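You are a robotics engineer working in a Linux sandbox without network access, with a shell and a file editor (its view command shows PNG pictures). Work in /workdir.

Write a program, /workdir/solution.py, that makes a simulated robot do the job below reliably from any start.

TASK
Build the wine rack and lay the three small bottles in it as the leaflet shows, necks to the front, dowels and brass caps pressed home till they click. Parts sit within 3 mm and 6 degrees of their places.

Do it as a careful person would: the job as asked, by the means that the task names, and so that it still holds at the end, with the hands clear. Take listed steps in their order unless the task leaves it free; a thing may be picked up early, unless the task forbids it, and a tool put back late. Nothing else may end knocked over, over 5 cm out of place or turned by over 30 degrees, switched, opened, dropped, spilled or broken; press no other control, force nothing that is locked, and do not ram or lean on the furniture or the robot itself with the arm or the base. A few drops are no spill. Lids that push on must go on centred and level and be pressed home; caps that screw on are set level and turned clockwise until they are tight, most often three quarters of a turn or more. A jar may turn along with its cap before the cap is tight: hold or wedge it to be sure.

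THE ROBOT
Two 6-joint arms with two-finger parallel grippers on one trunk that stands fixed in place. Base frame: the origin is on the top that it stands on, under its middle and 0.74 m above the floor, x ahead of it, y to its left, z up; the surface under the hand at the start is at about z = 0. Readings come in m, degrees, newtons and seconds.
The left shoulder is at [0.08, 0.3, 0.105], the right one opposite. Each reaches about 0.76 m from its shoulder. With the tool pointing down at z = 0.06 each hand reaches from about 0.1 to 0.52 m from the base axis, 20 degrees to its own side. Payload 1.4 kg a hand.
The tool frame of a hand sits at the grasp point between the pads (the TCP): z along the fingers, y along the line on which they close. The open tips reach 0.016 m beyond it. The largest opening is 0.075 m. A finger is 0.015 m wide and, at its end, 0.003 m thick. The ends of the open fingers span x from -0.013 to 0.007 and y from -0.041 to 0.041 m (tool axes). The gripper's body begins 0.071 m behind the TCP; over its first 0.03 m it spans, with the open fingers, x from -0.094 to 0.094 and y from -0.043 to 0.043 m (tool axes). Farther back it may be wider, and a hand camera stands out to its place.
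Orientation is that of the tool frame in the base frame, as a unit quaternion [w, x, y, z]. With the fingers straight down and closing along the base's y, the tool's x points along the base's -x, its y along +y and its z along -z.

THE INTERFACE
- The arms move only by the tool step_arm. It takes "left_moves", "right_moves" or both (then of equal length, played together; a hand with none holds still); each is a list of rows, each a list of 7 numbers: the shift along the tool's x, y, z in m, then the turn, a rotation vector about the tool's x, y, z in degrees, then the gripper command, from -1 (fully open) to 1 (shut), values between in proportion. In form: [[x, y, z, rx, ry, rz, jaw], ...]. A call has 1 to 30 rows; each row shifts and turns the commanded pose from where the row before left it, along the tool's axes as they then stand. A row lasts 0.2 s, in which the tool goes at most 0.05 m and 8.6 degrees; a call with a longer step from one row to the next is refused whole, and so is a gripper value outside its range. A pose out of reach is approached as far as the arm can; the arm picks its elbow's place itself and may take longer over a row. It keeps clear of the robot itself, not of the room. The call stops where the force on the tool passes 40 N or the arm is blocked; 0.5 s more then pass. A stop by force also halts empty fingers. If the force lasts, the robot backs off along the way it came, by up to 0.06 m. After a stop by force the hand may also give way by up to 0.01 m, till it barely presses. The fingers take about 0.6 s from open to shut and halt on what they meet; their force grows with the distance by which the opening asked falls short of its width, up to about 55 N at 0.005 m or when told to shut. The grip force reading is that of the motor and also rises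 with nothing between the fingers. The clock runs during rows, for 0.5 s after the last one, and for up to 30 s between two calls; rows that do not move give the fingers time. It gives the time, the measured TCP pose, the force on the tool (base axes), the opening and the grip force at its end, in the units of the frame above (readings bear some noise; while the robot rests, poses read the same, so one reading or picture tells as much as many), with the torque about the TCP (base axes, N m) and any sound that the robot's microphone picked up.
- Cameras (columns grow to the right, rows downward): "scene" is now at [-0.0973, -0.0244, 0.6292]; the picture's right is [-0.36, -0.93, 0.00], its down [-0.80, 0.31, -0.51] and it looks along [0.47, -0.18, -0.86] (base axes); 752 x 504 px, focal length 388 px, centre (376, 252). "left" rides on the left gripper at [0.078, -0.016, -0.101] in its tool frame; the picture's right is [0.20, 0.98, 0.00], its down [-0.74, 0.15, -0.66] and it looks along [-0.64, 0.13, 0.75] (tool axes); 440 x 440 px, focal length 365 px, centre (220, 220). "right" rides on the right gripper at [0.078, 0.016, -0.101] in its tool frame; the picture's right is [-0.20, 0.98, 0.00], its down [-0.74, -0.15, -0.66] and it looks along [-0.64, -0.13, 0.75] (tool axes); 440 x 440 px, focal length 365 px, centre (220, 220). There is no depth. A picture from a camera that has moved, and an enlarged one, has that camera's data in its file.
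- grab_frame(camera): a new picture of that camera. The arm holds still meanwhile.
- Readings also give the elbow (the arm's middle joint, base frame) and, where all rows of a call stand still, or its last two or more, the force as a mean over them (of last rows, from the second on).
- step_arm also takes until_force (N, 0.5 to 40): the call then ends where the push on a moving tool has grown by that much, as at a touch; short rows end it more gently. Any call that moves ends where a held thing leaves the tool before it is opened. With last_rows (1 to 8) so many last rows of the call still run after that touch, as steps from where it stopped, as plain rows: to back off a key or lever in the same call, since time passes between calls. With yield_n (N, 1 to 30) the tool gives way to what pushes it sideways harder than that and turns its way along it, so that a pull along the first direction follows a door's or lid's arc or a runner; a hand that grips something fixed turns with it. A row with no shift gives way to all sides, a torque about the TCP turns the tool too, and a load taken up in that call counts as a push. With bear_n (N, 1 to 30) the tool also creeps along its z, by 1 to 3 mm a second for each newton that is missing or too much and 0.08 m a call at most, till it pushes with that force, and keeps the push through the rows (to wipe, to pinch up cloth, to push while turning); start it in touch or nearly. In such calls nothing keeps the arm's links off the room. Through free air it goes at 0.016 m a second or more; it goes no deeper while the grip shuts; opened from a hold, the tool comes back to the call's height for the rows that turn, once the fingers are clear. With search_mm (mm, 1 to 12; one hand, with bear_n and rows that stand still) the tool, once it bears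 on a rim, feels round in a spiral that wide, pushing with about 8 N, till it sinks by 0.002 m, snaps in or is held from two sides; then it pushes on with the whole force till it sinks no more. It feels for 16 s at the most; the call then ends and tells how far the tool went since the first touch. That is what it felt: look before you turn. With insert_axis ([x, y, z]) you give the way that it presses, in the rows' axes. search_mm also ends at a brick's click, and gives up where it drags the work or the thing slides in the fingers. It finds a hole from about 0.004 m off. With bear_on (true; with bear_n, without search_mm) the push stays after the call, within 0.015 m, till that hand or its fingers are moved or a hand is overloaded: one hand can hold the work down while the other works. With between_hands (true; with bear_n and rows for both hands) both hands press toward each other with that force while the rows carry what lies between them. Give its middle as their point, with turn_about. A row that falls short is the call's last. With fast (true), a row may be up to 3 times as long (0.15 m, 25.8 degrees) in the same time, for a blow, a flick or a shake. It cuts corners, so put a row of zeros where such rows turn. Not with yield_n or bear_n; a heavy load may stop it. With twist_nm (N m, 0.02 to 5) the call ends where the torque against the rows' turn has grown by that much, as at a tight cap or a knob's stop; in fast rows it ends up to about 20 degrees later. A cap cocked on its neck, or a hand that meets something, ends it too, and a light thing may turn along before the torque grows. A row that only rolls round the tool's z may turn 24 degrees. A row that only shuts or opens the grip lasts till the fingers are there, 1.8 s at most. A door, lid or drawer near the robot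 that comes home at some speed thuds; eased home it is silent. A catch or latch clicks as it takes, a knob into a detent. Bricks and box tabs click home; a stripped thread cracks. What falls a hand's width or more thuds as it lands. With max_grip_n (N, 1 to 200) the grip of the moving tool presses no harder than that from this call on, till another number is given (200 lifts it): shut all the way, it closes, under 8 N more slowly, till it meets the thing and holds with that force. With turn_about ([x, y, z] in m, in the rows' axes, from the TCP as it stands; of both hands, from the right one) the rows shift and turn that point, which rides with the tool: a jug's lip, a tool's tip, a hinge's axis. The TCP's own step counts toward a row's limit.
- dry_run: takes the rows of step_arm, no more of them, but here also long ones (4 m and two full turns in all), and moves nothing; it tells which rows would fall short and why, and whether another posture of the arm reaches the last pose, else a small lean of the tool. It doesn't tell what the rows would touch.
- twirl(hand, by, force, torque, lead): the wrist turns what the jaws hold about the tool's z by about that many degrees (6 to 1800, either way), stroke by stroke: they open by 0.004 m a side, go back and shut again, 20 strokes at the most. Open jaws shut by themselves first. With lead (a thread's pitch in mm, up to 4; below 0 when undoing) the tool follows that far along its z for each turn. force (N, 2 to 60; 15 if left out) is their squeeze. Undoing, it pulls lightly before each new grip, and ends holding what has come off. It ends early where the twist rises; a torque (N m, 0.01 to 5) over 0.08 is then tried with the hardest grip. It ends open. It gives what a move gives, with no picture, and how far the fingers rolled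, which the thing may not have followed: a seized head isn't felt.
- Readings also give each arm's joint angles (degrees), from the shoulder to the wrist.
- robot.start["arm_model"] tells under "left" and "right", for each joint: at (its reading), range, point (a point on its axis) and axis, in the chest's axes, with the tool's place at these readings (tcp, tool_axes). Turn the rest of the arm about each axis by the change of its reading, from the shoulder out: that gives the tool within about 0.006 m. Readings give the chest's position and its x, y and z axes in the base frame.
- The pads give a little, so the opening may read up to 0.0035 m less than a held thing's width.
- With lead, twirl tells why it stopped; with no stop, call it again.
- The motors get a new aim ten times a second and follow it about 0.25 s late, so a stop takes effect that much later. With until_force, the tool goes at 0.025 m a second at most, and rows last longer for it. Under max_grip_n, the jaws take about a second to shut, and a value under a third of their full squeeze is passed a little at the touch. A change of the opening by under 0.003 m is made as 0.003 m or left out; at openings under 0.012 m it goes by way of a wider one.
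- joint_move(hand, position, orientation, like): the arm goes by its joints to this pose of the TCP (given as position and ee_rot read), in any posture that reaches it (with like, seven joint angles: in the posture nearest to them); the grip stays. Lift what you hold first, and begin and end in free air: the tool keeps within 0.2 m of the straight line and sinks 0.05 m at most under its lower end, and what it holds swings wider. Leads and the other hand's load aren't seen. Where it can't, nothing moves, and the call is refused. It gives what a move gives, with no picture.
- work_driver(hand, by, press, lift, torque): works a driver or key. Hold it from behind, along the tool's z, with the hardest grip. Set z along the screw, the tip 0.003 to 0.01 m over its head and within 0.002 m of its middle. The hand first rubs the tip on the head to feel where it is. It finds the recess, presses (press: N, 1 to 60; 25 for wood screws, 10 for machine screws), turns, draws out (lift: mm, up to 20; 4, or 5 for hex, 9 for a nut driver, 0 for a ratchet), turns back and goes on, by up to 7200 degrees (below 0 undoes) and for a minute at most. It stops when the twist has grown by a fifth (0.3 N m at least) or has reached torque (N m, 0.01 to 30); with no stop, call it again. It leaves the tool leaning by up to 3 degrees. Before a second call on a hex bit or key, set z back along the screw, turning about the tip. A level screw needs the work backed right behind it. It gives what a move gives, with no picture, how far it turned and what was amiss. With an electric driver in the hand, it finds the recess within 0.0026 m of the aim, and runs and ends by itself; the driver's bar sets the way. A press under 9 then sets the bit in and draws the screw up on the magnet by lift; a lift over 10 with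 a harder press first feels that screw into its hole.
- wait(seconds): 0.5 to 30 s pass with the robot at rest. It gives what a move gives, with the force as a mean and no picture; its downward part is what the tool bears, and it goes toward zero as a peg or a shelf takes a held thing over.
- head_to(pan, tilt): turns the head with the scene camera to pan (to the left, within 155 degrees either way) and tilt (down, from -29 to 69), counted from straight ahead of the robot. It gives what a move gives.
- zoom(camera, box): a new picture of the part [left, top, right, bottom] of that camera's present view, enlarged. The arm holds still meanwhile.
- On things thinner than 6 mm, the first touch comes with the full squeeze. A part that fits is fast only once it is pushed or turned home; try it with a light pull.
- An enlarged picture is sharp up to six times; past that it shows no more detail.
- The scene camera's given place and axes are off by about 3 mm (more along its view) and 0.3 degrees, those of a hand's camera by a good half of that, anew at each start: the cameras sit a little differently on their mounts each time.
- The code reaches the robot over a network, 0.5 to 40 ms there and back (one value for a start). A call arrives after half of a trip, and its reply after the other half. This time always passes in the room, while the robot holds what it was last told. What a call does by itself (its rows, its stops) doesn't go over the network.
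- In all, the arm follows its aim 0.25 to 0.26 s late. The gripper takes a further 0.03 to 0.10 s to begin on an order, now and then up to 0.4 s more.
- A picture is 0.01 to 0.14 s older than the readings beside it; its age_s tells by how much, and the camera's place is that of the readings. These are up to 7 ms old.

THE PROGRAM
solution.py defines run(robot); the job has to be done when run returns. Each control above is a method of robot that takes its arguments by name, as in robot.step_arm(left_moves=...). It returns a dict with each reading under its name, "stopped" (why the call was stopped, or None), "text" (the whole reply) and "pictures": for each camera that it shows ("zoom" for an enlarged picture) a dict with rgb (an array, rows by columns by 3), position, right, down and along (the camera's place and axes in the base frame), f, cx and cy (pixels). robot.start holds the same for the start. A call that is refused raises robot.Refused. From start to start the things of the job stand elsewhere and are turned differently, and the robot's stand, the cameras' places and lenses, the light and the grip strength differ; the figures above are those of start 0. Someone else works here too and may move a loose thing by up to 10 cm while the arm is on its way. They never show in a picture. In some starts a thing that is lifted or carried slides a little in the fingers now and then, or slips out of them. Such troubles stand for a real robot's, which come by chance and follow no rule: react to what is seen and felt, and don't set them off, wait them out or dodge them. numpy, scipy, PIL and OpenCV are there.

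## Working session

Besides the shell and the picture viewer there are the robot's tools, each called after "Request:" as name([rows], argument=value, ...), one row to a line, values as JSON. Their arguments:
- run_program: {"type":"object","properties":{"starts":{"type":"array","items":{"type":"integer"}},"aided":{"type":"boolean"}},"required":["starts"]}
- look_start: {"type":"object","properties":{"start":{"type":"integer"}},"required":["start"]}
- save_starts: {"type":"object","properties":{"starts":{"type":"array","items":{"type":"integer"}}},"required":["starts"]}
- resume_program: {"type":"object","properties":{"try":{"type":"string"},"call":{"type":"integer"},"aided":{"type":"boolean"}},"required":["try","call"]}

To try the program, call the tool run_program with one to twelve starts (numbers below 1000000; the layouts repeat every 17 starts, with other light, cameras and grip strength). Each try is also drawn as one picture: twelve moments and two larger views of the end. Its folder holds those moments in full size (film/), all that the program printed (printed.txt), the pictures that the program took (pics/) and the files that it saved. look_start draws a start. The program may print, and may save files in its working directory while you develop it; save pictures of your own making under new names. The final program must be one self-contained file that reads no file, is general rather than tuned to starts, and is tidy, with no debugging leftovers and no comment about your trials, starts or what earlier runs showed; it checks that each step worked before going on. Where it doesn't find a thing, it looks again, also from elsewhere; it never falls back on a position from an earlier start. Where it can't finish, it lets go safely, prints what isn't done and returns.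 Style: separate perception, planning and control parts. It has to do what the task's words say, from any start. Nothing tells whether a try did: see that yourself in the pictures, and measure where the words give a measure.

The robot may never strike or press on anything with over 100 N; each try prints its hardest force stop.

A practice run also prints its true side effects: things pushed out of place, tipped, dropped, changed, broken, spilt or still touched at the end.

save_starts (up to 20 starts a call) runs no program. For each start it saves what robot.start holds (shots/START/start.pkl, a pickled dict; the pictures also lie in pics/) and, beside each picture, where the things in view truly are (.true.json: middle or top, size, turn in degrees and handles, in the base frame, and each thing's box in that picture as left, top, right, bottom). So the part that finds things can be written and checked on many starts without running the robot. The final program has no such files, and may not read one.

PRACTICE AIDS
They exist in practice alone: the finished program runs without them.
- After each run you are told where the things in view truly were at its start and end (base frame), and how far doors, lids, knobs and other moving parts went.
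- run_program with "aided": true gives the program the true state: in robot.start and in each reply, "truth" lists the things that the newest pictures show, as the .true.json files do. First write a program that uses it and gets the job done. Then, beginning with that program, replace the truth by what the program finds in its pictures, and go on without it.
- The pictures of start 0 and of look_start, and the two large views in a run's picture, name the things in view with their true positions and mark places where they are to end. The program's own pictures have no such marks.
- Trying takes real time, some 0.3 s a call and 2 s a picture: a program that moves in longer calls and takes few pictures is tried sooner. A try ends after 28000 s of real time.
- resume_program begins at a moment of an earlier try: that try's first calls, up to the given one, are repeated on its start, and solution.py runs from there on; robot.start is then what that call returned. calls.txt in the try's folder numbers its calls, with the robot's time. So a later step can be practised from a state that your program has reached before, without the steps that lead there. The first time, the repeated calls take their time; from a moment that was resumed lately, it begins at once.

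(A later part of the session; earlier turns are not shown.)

```bash
cd /workdir; ls; wc -l src/*
```

```text
__pycache__
dev
layouts.txt
mont.py
pics
runs
shots
solution.py
src
src_bak6
src_bak7
src_bak8
start0
   275 src/10_geometry.py
   181 src/20_models.py
   168 src/30_pictures.py
   250 src/40_belief.py
   147 src/50_search.py
   288 src/55_bench.py
   409 src/60_plan.py
   230 src/70_arm.py
    52 src/75_eyes.py
   323 src/80_skills.py
   237 src/90_job.py
  2560 total
```

```bash
cd /workdir; cat src/60_plan*
```

```text
# ======================================================================================
# Planning: free room, grasps, routes by way of resting places, and ways through the air
# ======================================================================================

def sheet(low, high, step=12):
    """Points all over the faces of a box given in mm."""
    X = np.array(list(product(*(np.linspace(a, b, int((b - a) / step) + 2) for a, b in zip(low, high)))))
    return X[((X == low) | (X == high)).any(1)] * MM


FINGER_SKIN = np.concatenate([FINGERS[1].skin, FINGERS[-1].skin])
FINGER_SIDES = np.repeat([EY, -EY], len(FINGER_SKIN) // 2, 0)
FINGER_TIPS = FINGER_SKIN[:, 2] > -30 * MM
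PALM_SKIN = np.concatenate([sheet((-97, -42, -85), (7, 42, -54)), sheet((-72, -28, -150), (-16, 28, -85), 20)])
BALL = unit(sheet((-1, -1, -1), (1, 1, 1), 0.9))
LENS = {hand: np.array([83, -16 * s, -108]) * MM for hand, s in SIDE.items()}
HAND_SKIN = {hand: np.concatenate([PALM_SKIN, lens + 23 * MM * BALL, line_samples(lens * (0, 1, 1), lens, 10 * MM)[0],
                                   np.array([-44, 0, -166]) * MM + 42 * MM * BALL]) for hand, lens in LENS.items()}


# The robot keeps these balls on a hand (x, y, z, radius) off these rods (two ends, radius)
FINGER_BALLS = np.array([(-5, -2, 3, 21), (-2, 7, -30, 20), (-79, 11, -53, 21), (-41, 11, -53, 21), (-3, 11, -53, 21)]) * MM
PALM_BALLS = np.array([(-104, 43, -113, 20), (-58, 43, -113, 20), (-12, 43, -113, 20), (-44, 0, -120, 31), (-44, 0, -166, 31)]) * MM


def shoulder_rod(shoulder):
    return np.array([0.06, 0.3 * np.sign(shoulder[1]), 0.05]), shoulder, 41 * MM


@cache
def fixed_rods(hand):
    """The trunk, the arms' feet and the other arm as it is parked."""
    other = next(side for side in SIDE if side != hand)
    T, joints, _ = forward(other, PARKED[other])
    rods = [((-10, 0, 0), (-10, 0, 900), 25), ((-4, 0, 0), (-4, 0, 55), 42), *(((60, y - 67, 38), (60, y + 67, 38), 41) for y in (300, -300))]
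    return [*([np.multiply(v, MM) for v in rod] for rod in rods), shoulder_rod(joints[1]), (*joints[1:3], 35 * MM),
            (*joints[2:4], 50 * MM), (joints[3], T[:3, 3], 0.11)]


def rod_distance(X, a, b, radius):
    share = np.clip((X - a) @ (b - a) / norm(b - a) ** 2, 0, 1)
    return norm(X - a - share[:, None] * (b - a)) - radius


def finger_skin(gap):
    return FINGER_SKIN + FINGER_SIDES * gap / 2


def hand_skin(hand, angles):
    """Points round the gripper's body, its camera and the wrist's motors, in the tool's frame."""
    T, joints, axes = forward(hand, angles)
    motors = apply(inv(T), [joints[3], joints[4], joints[4] + 50 * MM * SIDE[hand] * axes[4]])
    return np.concatenate([HAND_SKIN[hand], *(motors[:, None] + 46 * MM * BALL)])


class Relief:
    """The heights of all things over a millimetre grid, widened by several margins."""
    CORNER, SIZE, MARGINS = np.array([-0.35, -0.95]), (1200, 1600), (1, 3, 6, 12)

    def __init__(self, bench, without=()):
        pieces = []
        for part in bench.known():
            if part not in without and part.state != "held":
                pieces += self.pieces(part.shape, part.pose)
        for s in SIDE.values():
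            pieces += self.pieces(Shape(cylinders=[(0.04, 0, 0.14)]), shift(0.06, 0.3 * s))
        pieces += chain(self.pieces(Shape(cylinders=[(0.05, 0, 0.9)]), np.eye(4)), self.pieces(ARM_PLATES, np.eye(4)))
        heights = np.pad(np.zeros(np.array(self.SIZE) - 200, np.int16), 100, constant_values=900)
        for X in sorted(pieces, key=lambda X: X[:, 2].max()):
            outline = cv2.convexHull(self.cells(X)[:, ::-1].astype(np.int32))
            cv2.fillConvexPoly(heights, outline, int(round(X[:, 2].max() / MM)))
        self.maps = [cv2.dilate(heights, cv2.getStructuringElement(cv2.MORPH_ELLIPSE, (2 * r + 1,) * 2)) for r in self.MARGINS]
        self.lowest = cv2.erode(heights, np.ones((13, 13), np.uint8))

    @staticmethod
    def pieces(shape, T):
        for low, high in shape.boxes:
            axis = np.argmax((high - low) * np.abs(T[2, :3]) * np.sqrt(1 - T[2, :3] ** 2 + 1e-9))
            cuts = np.linspace(low[axis], high[axis], int((high - low)[axis] * abs(T[2, axis]) / (4 * MM) * (abs(T[2, axis]) < 0.99)) + 2)
            for span in zip(cuts, cuts[1:]):
                yield apply(T, list(product(*(span if k == axis else (low[k], high[k]) for k in range(3)))))
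        for radius, *ends in shape.cylinders:
            yield apply(T, np.concatenate([circle_samples((0, 0, z), radius, 4 * MM)[0] for z in ends]))

    def cells(self, X):
        return np.clip((X[..., :2] - self.CORNER) / MM + 0.5, 0, np.array(self.SIZE) - 1).astype(int)

    def over(self, X, margin):
        """How far the lowest of these points is above things that are widened by the margin (mm)."""
        return (X[:, 2] - self.maps[self.MARGINS.index(margin)][tuple(self.cells(X).T)] * MM).min()

    def flat(self, X):
        """The height of the level top that carries all these points with room to spare, or None."""
        cells = tuple(self.cells(X).T)
        return self.lowest[cells].min() * MM if self.maps[-1][cells].max() <= self.lowest[cells].min() + 1 else None


class Grasp:
    """A tool pose in a part's frame, the width it holds, and how poor it is for carrying and for fitting."""

    def __init__(self, tool, width, cost, risk=0.0):
        self.tool, self.width, self.cost, self.risk = tool, width * MM, cost, risk


def finger_reach(lean, way):
    """How far the fingers' ends reach from the TCP in a direction of the frame that they lean in."""
    return (apply(tool_turn(0, lean * DEG), FINGER_SKIN[FINGER_TIPS]) @ way).max()


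def side_grasp(height, radius, lean, cost, risk):
    """Takes a round part from its side, with the fingers ending short of what it lies on."""
    way = np.sign(lean) * EX
    depth = min(radius - 0.8, 9) * MM - finger_reach(lean, way)
    return Grasp(shift(*(depth * way + height * MM * EZ)) @ tool_turn(0, lean * DEG), 2 * radius, cost, risk)


def rail_grasps(kind):
    """Takes a rail across its width from its top, or by the middle of its section from the other three sides."""
    boxes, found = SHAPES[kind].boxes / MM, []
    middle, far = {"top back rail": (34, 74), "top neck rail": (24, 61), "low neck rail": (0, 61), "low back rail": (0, 74)}[kind]
    for x, cost in dict([(-101, 3), (101, 3), (-far, 1.5), (far, 2), (-middle, 0), (middle, 0)]).items():
        height = boxes[(boxes[:, 0, 0] < x + 6) & (boxes[:, 1, 0] > x - 6), 1, 2].max()
        for roll, lean in product((0, 90, 180, -90), (-15, 0, 10, 20, 30, 40)):
            depth = (1 if roll else height / 2 - 2.5) * MM - finger_reach(lean, -EZ)
            tool = shift(x * MM, 0, height / 2 * MM) @ turn(EX, -roll * DEG) @ shift(z=-depth) @ tool_turn(0, lean * DEG)
            found.append(Grasp(tool, height if roll % 180 else 24, cost + ((lean - 15) / 25) ** 2, np.inf if cost == 3 else 0))
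    return found


@cache
def grasps(kind):
    if kind in RAILS:
        return rail_grasps(kind)
    if kind in BOTTLES:
        return [side_grasp(72, 26, side * 90 + lean, ((lean - 12) / 25) ** 2, 0) for side in (1, -1) for lean in (-15, 0, 12, 24, 36, 48)]
    radius, holds = {"dowel": (5.9, [(38, 5.9), (24, 5.9), (10, 5.9)]), "post": (12, [(40, 12), (68, 6), (25, 12)]), "cap": (10.3, [(8, 10.3)])}[kind]
    found = []
    for lean in (-30, -15, 0, 15, 25, 35, 45):
        height = {"dowel": 37 * MM, "post": 45 * MM, "cap": 2.5 * MM + finger_reach(lean, -EZ)}[kind]
        found.append(Grasp(shift(z=height) @ tool_turn(0, lean * DEG), 2 * radius, 0.3 * (lean / 30) ** 2, ((lean - 15) / 20) ** 2))
    for rank, (height, radius) in enumerate(holds):
        found += [side_grasp(height, radius, lean, 0.5 + 0.3 * rank, 12) for lean in (-105, -90, -70, -52, -46, -40, 58, 64, 75, 90, 110)]
    if kind == "dowel":
        for side, (lean, aside) in product((1, -1), ((0, 0), (0, 3.5), (0, -7), (-15, -3), (25, 0))):
            across = turn(EY, np.pi / 2) @ shift(-24 * MM, side * aside * MM) @ tool_turn(side * np.pi / 2, lean * DEG)
            back = (finger_reach(lean, -EZ) - 5.1 * MM) / np.cos(lean * DEG)
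            found.append(Grasp(across @ shift(z=-back), 48, 0.8 + abs(aside) / 6 + abs(lean) / 40, np.inf))
    return found


def variants(kind, T):
    """The poses that look the same as T."""
    if not isinstance(SHAPES[kind], Turned):
        return [T, T @ turn(EZ, np.pi)]
    poses = []
    for S in [T] + [T @ shift(z=SHAPES[kind].length) @ turn(EX, np.pi)] * (kind == "dowel"):
        if abs(S[2, 2]) < 0.85:
            poses += [S @ turn(EZ, bearing(S[2]) + a + b) for a in (0, np.pi) for b in np.array([0, -12, 12]) * DEG]
        elif S[2, 2] > 0:
            poses += [S @ turn(EZ, a - bearing(S[:, 0])) for a in np.arange(0, 360, 15) * DEG]
    return poses


def cramped_spot(point):
    """Whether a point is too near the robot for fine work."""
    return point[0] < 0.14 or np.hypot(point[0] - 0.06, abs(point[1]) - 0.3) < 0.16


def drag_course(start, target):
    """The plinth's poses on its way to a target: it is shifted first and then turned."""
    moved = shift(*target[:3, 3] - start[:3, 3]) @ start
    return [blend(start, moved, k) for k in (0, 0.5)] + [blend(moved, target, k) for k in np.linspace(0, 1, 9)]


class Hold:
    """One way to have a part at a pose in a hand: the tool's pose there, and the room left beside each finger."""

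    def __init__(self, hand, grasp, pose, slack, cost):
        self.hand, self.grasp, self.pose, self.slack, self.cost = hand, grasp, pose, slack, cost
        self.tool, self.opening = pose @ grasp.tool, min(grasp.width + 2 * slack, FULL_GAP)


class Planner:
    """Plans for one part on the bench as it is known now."""
    HOVER, TIP = 45 * MM, 58 * DEG

    def __init__(self, bench, part=None, without=()):
        self.bench, self.part, self.relief = bench, part, Relief(bench, [part, *without])
        self.kind = part.kind if part else None

    def angles(self, hand, T, room=3 * DEG):
        angles = self.bench.linkages[hand].solve(T, 0)
        return angles if joint_room(angles) > room else None

    def own_room(self, hand, angles, gap):
        """How far the hand keeps from where the robot would stop it, or has stopped it, for coming too near to itself."""
        T, (_, shoulder, elbow, *_), _ = forward(hand, angles)
        balls = np.r_[FINGER_BALLS + (0, gap / 2, 0, 0), PALM_BALLS]
        balls = np.r_[balls, balls * (1, -1, 1, 1), [(*LENS[hand], 22 * MM)]]
        X = apply(T, balls[:, :3])
        rooms = [(rod_distance(X, *rod) - balls[:, 3]).min() for rod in [*fixed_rods(hand), (shoulder, elbow, 35 * MM), shoulder_rod(shoulder)]]
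        rooms += [max(norm(X - apply(S, balls[:, :3])).max() - 25 * MM, 0) for S in self.bench.linkages[hand].barred]
        return min(*rooms, (155 * DEG - angles[2]) * 0.25)

    def postures(self, hand, grasp, poses):
        """The poses at which the arm can hold the part so, each with its cost and the angles there and over it; the best first."""
        found = []
        for P in poses:
            T = P @ grasp.tool
            low = self.angles(hand, T) if T[2, 2] < -0.35 and abs(T[2, 1]) < (0.87 if self.kind in RAILS else 0.42) else None
            high = None if low is None else self.angles(hand, above(T, self.HOVER), 1.5 * DEG)
            if high is not None and high[2] > 24 * DEG:
                cramp = max(14 * DEG - min(joint_room(low), joint_room(high) + 3 * DEG), 0) / (9 * DEG)
                stretch = max(50 * DEG - high[2], 0) / (20 * DEG)
                span = (norm(T[:2, 3] - (0.06, 0.3 * SIDE[hand])) - 0.29) / 0.22
                wrist = 0.2 * low[5] ** 2 + 0.6 * (low[4] - np.pi / 2) ** 2 + min(20 * T[2, 1] ** 2, 2)
                found.append((cramp ** 2 + stretch ** 2 + span ** 2 + wrist + 0.3 * (hand == "left"), P, low, high))
        return sorted(found, key=lambda entry: entry[0])

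    def slacks(self, T, width):
        """The rooms that can be left beside each finger at T, the widest first, each with the cost of its tightness."""
        for slack, margin, cost in ((9, 6, 0), (7, 3, 0.4), (4.5, 3, 1), (4, 1, 2.5), (2.5, 1, 5)):
            fingers = apply(T, finger_skin(width + 2 * slack * MM))
            dip = 4 * MM if slack < 3 and self.part.state == "held" else 1.5 * MM
            if self.relief.over(fingers[FINGER_TIPS], margin) > -dip and self.relief.over(fingers[~FINGER_TIPS], 3) > 2 * MM:
                yield slack * MM, cost

    def hold(self, hand, grasp, poses):
        """The best hold with this grasp among the poses, or None."""
        best, least = None, np.inf
        for cost, P, low, high in self.postures(hand, grasp, poses):
            if cost >= least:
                break
            body = apply(P @ grasp.tool, hand_skin(hand, low))
            if self.relief.over(body, 6) < 3 * MM:
                continue
            cost += float(self.relief.over(body, 12) < 8 * MM)
            for slack, tightness in takewhile(lambda entry: cost + entry[1] < least, self.slacks(P @ grasp.tool, grasp.width)):
                room = min(self.own_room(hand, low + k * (high - low), grasp.width + 2 * slack) for k in (-0.2, 0.4, 1))
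                total = cost + tightness + (max(16 * MM - room, 0) / (7 * MM)) ** 2
                if room > 2 * MM and total < least:
                    best, least = Hold(hand, grasp, P, slack, total), total
                if room > 16 * MM:
                    break
        return best

    def holds(self, T):
        """The best hold of the part at T for each hand and grasp that has one."""
        poses = variants(self.kind, T)
        found = {key: self.hold(*key, poses) for key in product(SIDE, grasps(self.kind))}
        return {key: hold for key, hold in found.items() if hold}

    def stances(self):
        """The turns in which the part can be set down, the handiest first."""
        if self.kind in RAILS:
            return [turn(EX, np.pi / 2 * round(roll_of(self.part.pose) / (np.pi / 2)))]
        return [np.eye(4)] * (self.kind not in BOTTLES) + [turn(EY, np.pi / 2)]

    def resting_places(self, near, stance, count, keep_out=()):
        """Poses in which the part can be set down so turned on a free level top, spread out round a point."""
        shape, found, upright = self.part.shape, [], stance[2, 2] > 0.99
        if not isinstance(shape, Turned):
            yaws = np.arange(0, 180 if upright else 360, 30)
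        else:
            yaws = np.arange(0, 1 if upright else 180 if self.kind == "dowel" else 360, 45)
        turns = [turn(EZ, yaw * DEG) @ grounded(shape, stance) for yaw in yaws]
        spots = np.array(list(filterfalse(cramped_spot, product(np.arange(0.15, 0.47, 0.015), np.arange(-0.52, 0.42, 0.015)))))
        spots = spots[np.argsort(norm(spots - near[:2]))]
        for centre, radius in keep_out:
            spots = spots[norm(spots - centre[:2]) > radius + shape.reach * (len(turns) > 1)]
        while len(spots) and count:
            heights = [self.relief.flat(apply(shift(*spots[0]) @ S, shape.skin[::3])) for S in turns]
            poses = [shift(*spots[0], z) @ S for S, z in zip(turns, heights) if z is not None and z < 17 * MM]
            spots = spots[norm(spots - spots[0]) > (0.055 if poses else 0)]
            found, count = found + poses, count - bool(poses)
        return found

    def tipping_places(self):
        """Poses on an edge from which an overturned rail falls a quarter turn toward its foot."""
        stance = self.stances()[0]
        tipped = stance @ turn(EX, -np.sign(roll_of(stance) + 1e-6) * self.TIP)
        return self.resting_places(self.part.middle, tipped, 14, [(self.bench.plinth.middle, 0.05)])

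    def route(self, goals, fitting, avoid=()):
        """The first move of the best way to one of the goal poses: the holds at its start and end, and whether it is the last."""
        def moves(starts, ends, risky):
            return [(starts[key].cost + hold.cost + key[1].cost + (key[1].risk if risky else 0), starts[key], hold)
                    for key, hold in ends.items() if key in starts]

        def least(entries):
            return min(entries, key=lambda entry: entry[0], default=(np.inf, None, None, False))

        first = self.holds(self.part.pose)
        if not first or not goals:
            return least([])
        for key, hold in first.items():
            hold.cost += sum(2 * (tried == key) + 0.8 * (tried[0] == key[0]) for tried in avoid)
        lasts = [self.holds(T) for T in goals]
        best = least([(*move, True) for ends in lasts for move in moves(first, ends, fitting)])
        between, step = (self.part.middle + goals[0][:3, 3]) / 2, 4.5
        stages = []
        for rank, stance in enumerate(self.stances()):
            if best[0] < (step + 1.5) * (1 + rank * bool(stages)):
                continue
            stands = stance[2, 2] > 0.99 and self.kind not in RAILS
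            for holds in map(self.holds, self.resting_places(between, stance, 12 if stands else 6)):
                rest = least([move for ends in lasts for move in moves(holds, ends, fitting)])[0]
                rest = min([rest] + [least(moves(holds, onward, False))[0] + step + left for onward, left in stages])
                best = least([best] + [(cost + step + rest, start, end, False) for cost, start, end in moves(first, holds, False)])
                if stands:
                    stages.append((holds, rest))
        return best

    def perches(self):
        """Holds with the fingertips a little apart on the back of the lying part, at spots where it bears on the ground."""
        skin, along = apply(self.part.pose, self.part.shape.skin), self.part.pose[:3, 0 if self.kind in RAILS else 2]
        for share in (-0.33, 0, 0.33):
            station = self.part.middle @ along + share * np.ptp(skin @ along)
            ring = skin[np.abs(skin @ along - station) < 4 * MM]
            middle, radius = (ring.min(0) + ring.max(0)) / 2, np.ptp(ring[:, 2]) / 2
            middle += (station - middle @ along) * along
            if middle[2] - radius > skin[:, 2].min() + 1.5 * MM:
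                continue
            for hand, lean, skew in product(SIDE, (-30, -15, 0, 15, 30, 45), (0, -20, 20)):
                tool = shift(z=0.83 * radius) @ tool_turn(skew * DEG, lean * DEG) @ shift(-6 * MM * np.sign(lean), 0, -15.7 * MM)
                poses = [level(*middle, bearing(along) + yaw) @ turn(EX, roll * DEG) for yaw in (0, np.pi) for roll in (0, -11, 11, -22, 22)]
                if hold := self.hold(hand, Grasp(tool, 0, abs(skew) / 20 + abs(lean) / 45 + 3 * abs(share)), poses):
                    hold.opening = 1.1 * radius
                    yield hold

    def slide(self):
        """A perch and the shift by which it can slide the lying part over level ground to where it can be taken, or None."""
        core, perches, found = apply(self.part.pose, self.part.shape.core), list(self.perches()), []
        floor = apply(self.part.pose, self.part.shape.skin)[:, 2].min()
        for length, swing in product((20 * MM, 45 * MM, 75 * MM, 105 * MM), np.arange(0, 360, 45) * DEG) if perches else ():
            way = length * rot(EZ, swing) @ unit(perches[0].pose[:3, 0])
            passed = np.concatenate([core + share * way for share in np.linspace(0.2, 1, 5)])
            if self.relief.over(passed, 1) < MM or np.abs(self.bench.ground(core + way, self.part) - floor).max() > 3 * MM:
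                continue
            if holds := self.holds(shift(*way) @ self.part.pose):
                cost = min(hold.cost + hold.grasp.cost for hold in holds.values()) + 25 * length
                ends = [(start, self.hold(start.hand, start.grasp, [shift(*way) @ start.pose])) for start in perches]
                found += [(cost + start.cost + start.grasp.cost + end.cost, start, way) for start, end in ends if end]
        return min(found, key=lambda entry: entry[0])[1:] if found else None

    def outlook(self, hand, point):
        """The angles at which a hand's camera looks at a point from close by, or None."""
        azimuth = bearing(point[:2] - (0.06, 0.3 * SIDE[hand]))
        for swing, lean in product((0, 40, -40), (15, 35, -15)):
            angles = self.angles(hand, self.clear_of_all(hand, shift(*point) @ tool_turn(azimuth + swing * DEG, lean * DEG)), 8 * DEG)
            if angles is not None and angles[2] > 24 * DEG and self.own_room(hand, angles, FULL_GAP) > 12 * MM:
                return angles
        return None

    def handle(self, course):
        """The hold on a fitted part by which the plinth can be dragged farthest along a course."""
        def cost(hold):
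            reached = [self.angles(hold.hand, T @ inv(course[0]) @ hold.tool, 8 * DEG) is not None for T in course]
            return hold.cost + 8 * abs(hold.tool[2, 0]) + 30 * abs(hold.grasp.tool[0, 3]) + 3 * np.sum(~np.cumprod(reached, dtype=bool))

        choices = product(SIDE, grasps(self.kind), variants(self.kind, self.part.pose))
        holds = [self.hold(hand, grasp, [T]) for hand, grasp, T in choices if grasp.risk < 2]
        return min(filter(None, holds), key=cost, default=None)

    def purchase(self):
        """The best hold for pressing on the part where it is."""
        return min(self.holds(self.part.pose).values(), key=lambda hold: hold.cost + hold.grasp.cost + hold.grasp.risk, default=None)

    def free(self, hand, path, gap, load, margin, height, room):
        """Whether the hand and its load keep that high above all things, and that much room from the robot, along a path of angles."""
        skin = np.concatenate([finger_skin(gap)[::2], load])
        for a, b in zip(path, path[1:]):
            for angles in np.linspace(a, b, int(np.abs(b - a).max() / (2.5 * DEG)) + 2)[1:]:
                T = self.bench.linkages[hand].at(angles)
                if self.relief.over(apply(T, np.r_[skin, hand_skin(hand, angles)]), margin) < height or self.own_room(hand, angles, gap) < room:
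                    return False
        return True

    def clear_of_all(self, hand, T):
        """T, raised as far as the empty hand needs."""
        skin = np.concatenate([finger_skin(FULL_GAP), HAND_SKIN[hand]])
        return above(T, max(30 * MM - self.relief.over(apply(T, skin), 12), 0))

    def climb(self, hand, angles, gap, load):
        """Angles of poses ever higher above this one; the tool leans outward where it has to."""
        T, steps, lean = self.bench.linkages[hand].at(angles), [angles], 0
        across = np.cross(T[:3, 3] - (0.06, 0.3 * SIDE[hand], T[2, 3]), EZ)
        while len(steps) < 9 and lean < 50 * DEG:
            higher = self.angles(hand, pose(rot(unit(across), lean) @ T[:3, :3], T[:3, 3] + 0.025 * len(steps) * EZ))
            if higher is None or higher[2] < 25 * DEG:
                lean += 6 * DEG
            elif lean and not self.free(hand, [steps[-1], higher], gap, load, 3, 2 * MM, -5 * MM):
                break
            else:
                steps.append(higher)
        return steps

    def way(self, hand, start, goal, gap, last_gap, load):
        """Legs of angles from start to goal: up, across, and down with the fingers' last gap; None if there is no free way."""
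        ups, downs = self.climb(hand, start, gap, load), self.climb(hand, goal, last_gap, load)
        for limits in ((12, 14 * MM, 14 * MM), (6, 6 * MM, 8 * MM), (3, 1 * MM, -2 * MM)):
            for i, j in sorted(product(range(len(ups)), range(len(downs))), key=lambda pair: sum(pair) + 0.1 * np.ptp(pair)):
                for via in ([], [0.5 * (ups[i] + downs[j]) + np.array([0, -10, -8, 8, 0, 0]) * DEG]):
                    across = [ups[i], *via, downs[j]]
                    if min(map(joint_room, across[1:-1]), default=1) > 0 and self.free(hand, [ups[i], *across], gap, load, *limits):
                        return ups[1:i + 1], across[1:], downs[:j][::-1]
        return None
```

```bash
cd /workdir; cat src/80_skills*
```

```text
# ======================================================================================
# Control: picking, carrying, fitting and dragging, each checked by look or feel
# ======================================================================================

class Skills:
    """What the hands can do with the parts."""

    def __init__(self, robot, bench):
        self.bench = bench
        self.arms = {hand: Arm(robot, hand, bench.linkages[hand]) for hand in SIDE}
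        self.eyes = Eyes(robot, bench, self.arms)

    def travel(self, arm, angles, gap=None):
        """Takes an arm through free air to these angles, with the other one parked."""
        for other in self.arms.values():
            if other is not arm and np.abs(other.angles - PARKED[other.hand]).max() > 5 * DEG:
                self.go(other, PARKED[other.hand])
        self.go(arm, angles, gap)

    def go(self, arm, angles, gap=None):
        """Takes an arm to these angles; its fingers change their gap on the way, but only above the goal."""
        load = np.zeros((0, 3)) if arm.load is None else apply(arm.load.offset, arm.load.shape.skin)
        legs = Planner(self.bench).way(arm.hand, arm.angles, angles, arm.gap, gap or arm.gap, load)
        if legs is None:
            raise Missed("no free way")
        arm.anchor()
        if gap and abs(gap - arm.gap) > 2 * MM:
            arm.sweep(legs[:2])
            arm.open(gap)
            legs = legs[2:]
        if any(legs):
            arm.sweep(legs)
        self.feel(arm)

    def feel(self, arm):
        """Checks that the fingers still hold their load."""
        if arm.load and abs(arm.gap - arm.width) > 3 * MM:
            part, arm.load, arm.weight = arm.load, None, 0.0
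            self.bench.lose(part)
            raise Missed(f"the {part.kind} slipped out")

    def see(self, camera, parts=(), points=None, slide=None):
        """Takes in a picture, in which a load may have slid; it has to show these parts near where they were thought to be."""
        view = self.eyes.shot(camera, points)
        if camera in self.arms and self.arms[camera].load:
            self.feel(self.arms[camera])
            self.bench.refit(view, camera, self.arms[camera].load)
        support = self.bench.look(view, camera, slide)
        for part in parts:
            if support.get(part, 1) < SEEN:
                support[part] = self.bench.refit(view, camera, part)
                self.expect(part, support[part] > SEEN)
        return support

    def expect(self, part, there):
        if not there:
            self.bench.refute(part)
            raise Missed(f"the {part.kind} is not where it was")

    def inspect(self, part):
        """Looks at a part with both hands' cameras, to tell whether it is there and at what height."""
        part.doubt(spread(3, 4), shift(*part.middle))
        looks = []
        for hand, arm in self.arms.items():
            if (angles := Planner(self.bench).outlook(hand, part.middle)) is not None:
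                self.travel(arm, angles)
                looks.append(self.see(hand, [part]))
        looks.append(self.see("scene", points=apply(part.pose, part.shape.skin)))
        best = max((support[part] for support in looks if part in support), default=1)
        self.expect(part, best > 0.55 and not self.bench.overlaps(part))

    def approach(self, part, hold, closely):
        """Brings the open fingers over a part, looks, and lines them up if room is tight; gives the tool's pose for the hold."""
        arm, tips, local = self.arms[hold.hand], np.array([(0, 0, 15 * MM)]), inv(part.pose) @ hold.tool
        self.travel(arm, arm.reach(above(hold.tool, Planner.HOVER)), hold.opening)
        self.see(arm.hand, [part])
        if closely:
            clear = max(apply(part.pose, part.shape.skin)[:, 2].max() + 6 * MM - apply(part.pose @ local, tips)[0, 2], 10 * MM)
            arm.glide(above(part.pose @ local, min(clear, Planner.HOVER)))
            self.see(arm.hand, [part])
            arm.aim(part.pose @ local, tips, 1 * MM, False, 3)
        return part.pose @ local

    def slide(self, part, perch, way):
        """Presses the fingertips on a lying part's back and draws it over the ground."""
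        arm, start = self.arms[perch.hand], self.approach(part, perch, True)
        arm.arrive(above(start, 2 * MM), 1 * MM)
        arm.glide(above(start, -2 * MM), 0.02, free=False)
        arm.haul(shift(*way) @ start, 15 * MM * EZ, np.r_[-5 * EZ, 0, 0, 0], 0.03)
        arm.relax()
        self.rise(arm)
        self.bench.lose(part)
        self.bench.stale = True

    def grip(self, part, hold):
        """Closes a hand on a part."""
        part.reframe(hold.pose)
        arm, grasp = self.arms[hold.hand], hold.grasp.tool
        goal = self.approach(part, hold, hold.slack < 6 * MM)
        arm.arrive(goal, 1.5 * MM)
        if norm(arm.tool[:3, 3] - goal[:3, 3]) > 4 * MM:
            raise Missed(f"the fingers did not get down to the {part.kind}")
        arm.close(200)
        if not -4.5 * MM < arm.gap - hold.grasp.width < 2.5 * MM:
            arm.open(hold.opening)
            self.bench.refute(part)
            raise Missed(f"the fingers missed the {part.kind}")
        off = untwist(inv(arm.tool) @ goal) * (1, 0, 1, 0, 1, 0)
        part.attach(arm.linkage, arm.tool @ twist(off) @ inv(grasp), spread([0.6, 0.3, 0.5], [0.7, 1.5, 1]), arm.tool)
        arm.load, arm.width = part, arm.gap
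        return arm

    def pick(self, part, hold):
        arm = self.grip(part, hold)
        self.bench.vacate(part)
        part.state, arm.weight = "held", BOTTLE_WEIGHT * (part.kind in BOTTLES)
        self.rise(arm)
        self.see(arm.hand)
        return arm

    def bring(self, arm, goals, height, shown=()):
        """Carries the load to that height above the best of the goal poses, where a look has to show some parts; gives the hold."""
        part = arm.load
        for _ in range(3):
            before, planner = part.offset, Planner(self.bench, part)
            grasp = Grasp(inv(before), arm.width / MM + 1.5, 0)
            hold = planner.hold(arm.hand, grasp, [T for goal in goals for T in variants(part.kind, goal)])
            if hold is None:
                raise Missed(f"the {part.kind} cannot be set down as it is held")
            self.travel(arm, arm.reach(above(hold.tool, max(height, Planner.HOVER))))
            self.see(arm.hand, shown)
            if norm(apply(before, part.shape.skin) - apply(part.offset, part.shape.skin)).max() < 6 * MM:
                break
        return hold

    def release(self, arm, opening):
        """Opens the fingers on the load; gives its pose."""
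        arm.weight = 0.0
        arm.relax()
        part, T = arm.load, arm.load.pose
        arm.open(opening)
        part.attach(None, T, spread(2, 2))
        part.state, arm.load = "loose" if part.state == "held" else part.state, None
        return T

    def rise(self, arm):
        for height in (Planner.HOVER, 0.6 * Planner.HOVER, 0.3 * Planner.HOVER):
            if joint_room(arm.linkage.solve(above(arm.tool, height))) > 0:
                return arm.glide(above(arm.tool, height), 0.08)

    def lower(self, arm, T, give):
        """Lowers the load till it rests at T."""
        for _ in range(3):
            arm.glide(above(T, -give) @ inv(arm.load.offset), 0.02, free=False)
            if arm.load.pose[2, 3] < T[2, 3] + 0.7 * MM:
                break

    def put_down(self, arm, goals):
        """Sets the load down at one of these poses."""
        part, hold = arm.load, self.bring(arm, goals, 0)
        arm.glide(above(hold.pose, 5 * MM) @ inv(part.offset))
        self.lower(arm, hold.pose, 0.8 * MM)
        self.release(arm, hold.opening)
        tipped = abs(arm.tool[2, 1]) > 0.5
        self.bench.set_down(part, hold.pose, shifts=5 if tipped else 2)
        if tipped:
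            arm.glide(arm.tool @ shift(z=-30 * MM), 0.04, free=False)
        self.rise(arm)
        self.see(arm.hand, [part])

    def unload(self, arm):
        """Lowers the load onto whatever is below it, and lets it go there."""
        part, hand = arm.load, np.r_[finger_skin(arm.gap), HAND_SKIN[arm.hand]]
        room = Planner(self.bench, part).relief.over(np.r_[apply(part.pose, part.shape.skin), apply(arm.tool, hand)], 1)
        with suppress(Missed):
            arm.glide(above(arm.tool, -max(room, 0)), 0.04, free=False)
        self.release(arm, arm.gap + 10 * MM)
        self.bench.lose(part)
        self.rise(arm)

    def entry(self, place, spin):
        """The pose in which a part just meets the plinth's hole or its pegs' tops."""
        home = self.bench.plinth.pose @ place.local @ spin
        if not place.pegs:
            return above(home, 12 * MM)
        tops = np.array([apply(peg.part.pose, peg.part.shape.length * EZ) for peg in place.pegs])
        swing = wrap(bearing(tops[1] - tops[0]) - bearing(home[:3, 0]), np.pi) if len(tops) > 1 else 0
        return pose(rot(EZ, swing) @ home[:3, :3], tops.mean(0))

    def fit(self, arm, place):
        """Puts the load in its place in the rack."""
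        part, plinth = arm.load, self.bench.plinth
        home = plinth.pose @ place.local
        rise = 14 * MM if part.kind in BOTTLES else self.entry(place, np.eye(4))[2, 3] - home[2, 3]
        hold = self.bring(arm, [home], rise + 15 * MM, [plinth, part])
        spin = inv(home) @ hold.pose
        if part.kind in BOTTLES:
            self.lay(arm, place, spin)
        else:
            self.thread(arm, place, spin)
        self.bench.fill(place, part)
        with self.letting_go(arm, place, hold):
            self.seat(arm, place, spin)

    def mend(self, place, hold):
        """Sets a part right that sits poorly in its place."""
        arm = self.grip(place.part, hold)
        with self.letting_go(arm, place, hold):
            self.true_up(arm, place)
            self.seat(arm, place, self.spin(place))

    @contextmanager
    def letting_go(self, arm, place, hold):
        """Leaves the load in the rack, come what may, and looks how it sits."""
        part = arm.load
        try:
            yield
        finally:
            if arm.load:
                self.bench.leave(place, self.release(arm, hold.opening))
                self.rise(arm)
        self.see(arm.hand, [part, self.bench.plinth])

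    def spin(self, place):
        """The turn that takes a place's frame to the one in which its part is held."""
        home = self.bench.plinth.pose @ place.local
        if place.kind in RAILS:
            return turn(EZ, np.pi * (home[:3, 0] @ place.part.pose[:3, 0] < 0))
        return turn(EZ, bearing((inv(home) @ place.part.pose)[:3, 0]))

    def true_up(self, arm, place):
        """Moves a part that is in its place within its play, till it is square."""
        for _ in range(2):
            self.see(arm.hand, [place.part])
            home = self.bench.plinth.pose @ place.local @ self.spin(place)
            home[2, 3] = place.part.pose[2, 3] + 2 * MM * (place.kind in BOTTLES)
            arm.arrive(home @ inv(place.part.offset), 0.6 * MM, False)

    def lay(self, arm, place, spin):
        """Lines a bottle up just above its notches."""
        part, plinth = arm.load, self.bench.plinth
        ends = apply(part.offset, [(0, 0, 35 * MM), (0, 0, 155 * MM)])
        arm.glide(above(plinth.pose @ place.local @ spin, 12 * MM) @ inv(part.offset), 0.04)
        self.see(arm.hand, [part])
        self.see("scene", points=apply(part.pose, part.shape.skin))
        arm.glide(above(plinth.pose @ place.local @ spin, 5 * MM) @ inv(part.offset), 0.04)
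        arm.aim(plinth.pose @ place.local @ spin @ inv(part.offset), ends, 1 * MM, False, 3)

    def thread(self, arm, place, spin):
        """Gets the load's holes over their pegs, or a dowel into its hole."""
        def tool(height):
            return shift(*aside) @ above(self.entry(place, spin), height) @ inv(part.offset)

        def depth():
            return self.entry(place, spin)[2, 3] - apply(part.pose, place.mouths)[:, 2].max()

        part = arm.load
        for attempt in range(8):
            aside = 1.0 * MM * (attempt > 1) * rot(EZ, 2.4 * attempt) @ EX
            arm.glide(tool(6 * MM), 0.05)
            if depth() > -3 * MM:
                arm.glide(tool(7 * MM), 0.05)
            if attempt % 2 == 0:
                spots = apply(self.entry(place, spin), np.r_[place.mouths - 10 * MM * EZ, place.mouths + 25 * MM * EZ])
                self.see(arm.hand, [part, *(peg.part for peg in place.pegs)], spots)
                self.see("scene", points=spots)
            drop, _ = arm.aim(tool(-0.5 * MM), apply(part.offset, place.mouths), 0.6 * MM)
            arm.land(drop, 5.5 * MM)
            for force in (3, 7):
                if 1 * MM < depth() < 4.5 * MM:
                    arm.push(above(arm.tool, -3 * MM), part.offset[:3, 3], force)
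            if depth() > 4.5 * MM:
                return
            if len(place.mouths) == 1 and depth() < 2 * MM:
                support, top = (place.pegs[0].part, place.pegs[0].part.shape.length) if place.pegs else (self.bench.plinth, 16 * MM)
                self.bench.touch(part, place.mouths[0], support, top - 0.5 * MM)
            arm.glide(above(arm.tool, 5 * MM))
        raise Missed(f"the {part.kind} does not go in")

    def seat(self, arm, place, spin):
        """Slides the load down, and presses it home if it is to click."""
        part, home = arm.load, self.bench.plinth.pose @ place.local @ spin
        if part.kind in BOTTLES:
            return self.lower(arm, home, 1.5 * MM)
        if place.kind in ("post", "cap") or place.pegs and not place.mends:
            entry = self.entry(place, spin)
            home = above(entry, home[2, 3] - entry[2, 3])
        tool, foot, arm.clicked = home @ inv(part.offset), part.offset[:3, 3], part.clicked
        if not place.clicks:
            arm.glide(above(tool, -0.5 * MM), 0.04, free=False)
        for force in (5, 11, 17, 24, 31) if place.clicks else (2, 5, 9):
            if arm.clicked if place.clicks else part.pose[2, 3] - home[2, 3] < 1.2 * MM:
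                break
            arm.push(tool, foot, force)
        part.clicked = arm.clicked

    def drag(self, place, hold, target):
        """Drags the plinth to a level pose by a rail that is on it, or only to its middle by a dowel, about which it swivels."""
        plinth, arm = self.bench.plinth, self.grip(place.part, hold)
        with self.letting_go(arm, place, hold):
            for _ in range(12):
                start, pivot = plinth.pose, place.part.pose[:3, 3] if place.clicks else plinth.pose[:3, 3]
                way, swing = (target - start)[:3, 3] * (1, 1, 0), wrap(bearing(target[:3, 0]) - bearing(start[:3, 0]))
                if norm(way) < 8 * MM and abs(swing) < 3 * DEG or norm(way) < 20 * MM and place.clicks:
                    break
                swing = np.clip(swing, -24 * DEG, 24 * DEG) * (norm(way) < 25 * MM)
                way *= min(1, 0.05 / norm(way))
                effort = DRAG / np.hypot(norm(way), DRAG_RADIUS * swing)
                held, goal = inv(arm.tool) @ start, shift(*way) @ start @ turn(EZ, swing * (not place.clicks))
                wrench = np.r_[effort * way, 0, 0, effort * DRAG_RADIUS ** 2 * swing * (not place.clicks)]
                arm.haul(goal @ inv(held), apply(inv(arm.tool), pivot), wrench, 0.05)
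                arm.relax()
                self.feel(arm)
                lever, now = pivot - start[:3, 3], arm.tool @ held
                now = about(now[:3, 3] + lever, np.cross(lever, way)[2] / (DRAG_RADIUS ** 2 + lever @ lever)) @ now
                plinth.attach(None, level(*now[:2, 3], 0, bearing(now[:3, 0])), spread([4, 4, 0.1], [0.03, 0.03, 3]))
                for part in self.bench.known():
                    if part.parent is plinth:
                        part.doubt(spread(0.3, 1))
                self.see("scene", [plinth], apply(plinth.pose, plinth.shape.skin), [plinth])
            self.true_up(arm, place)
```

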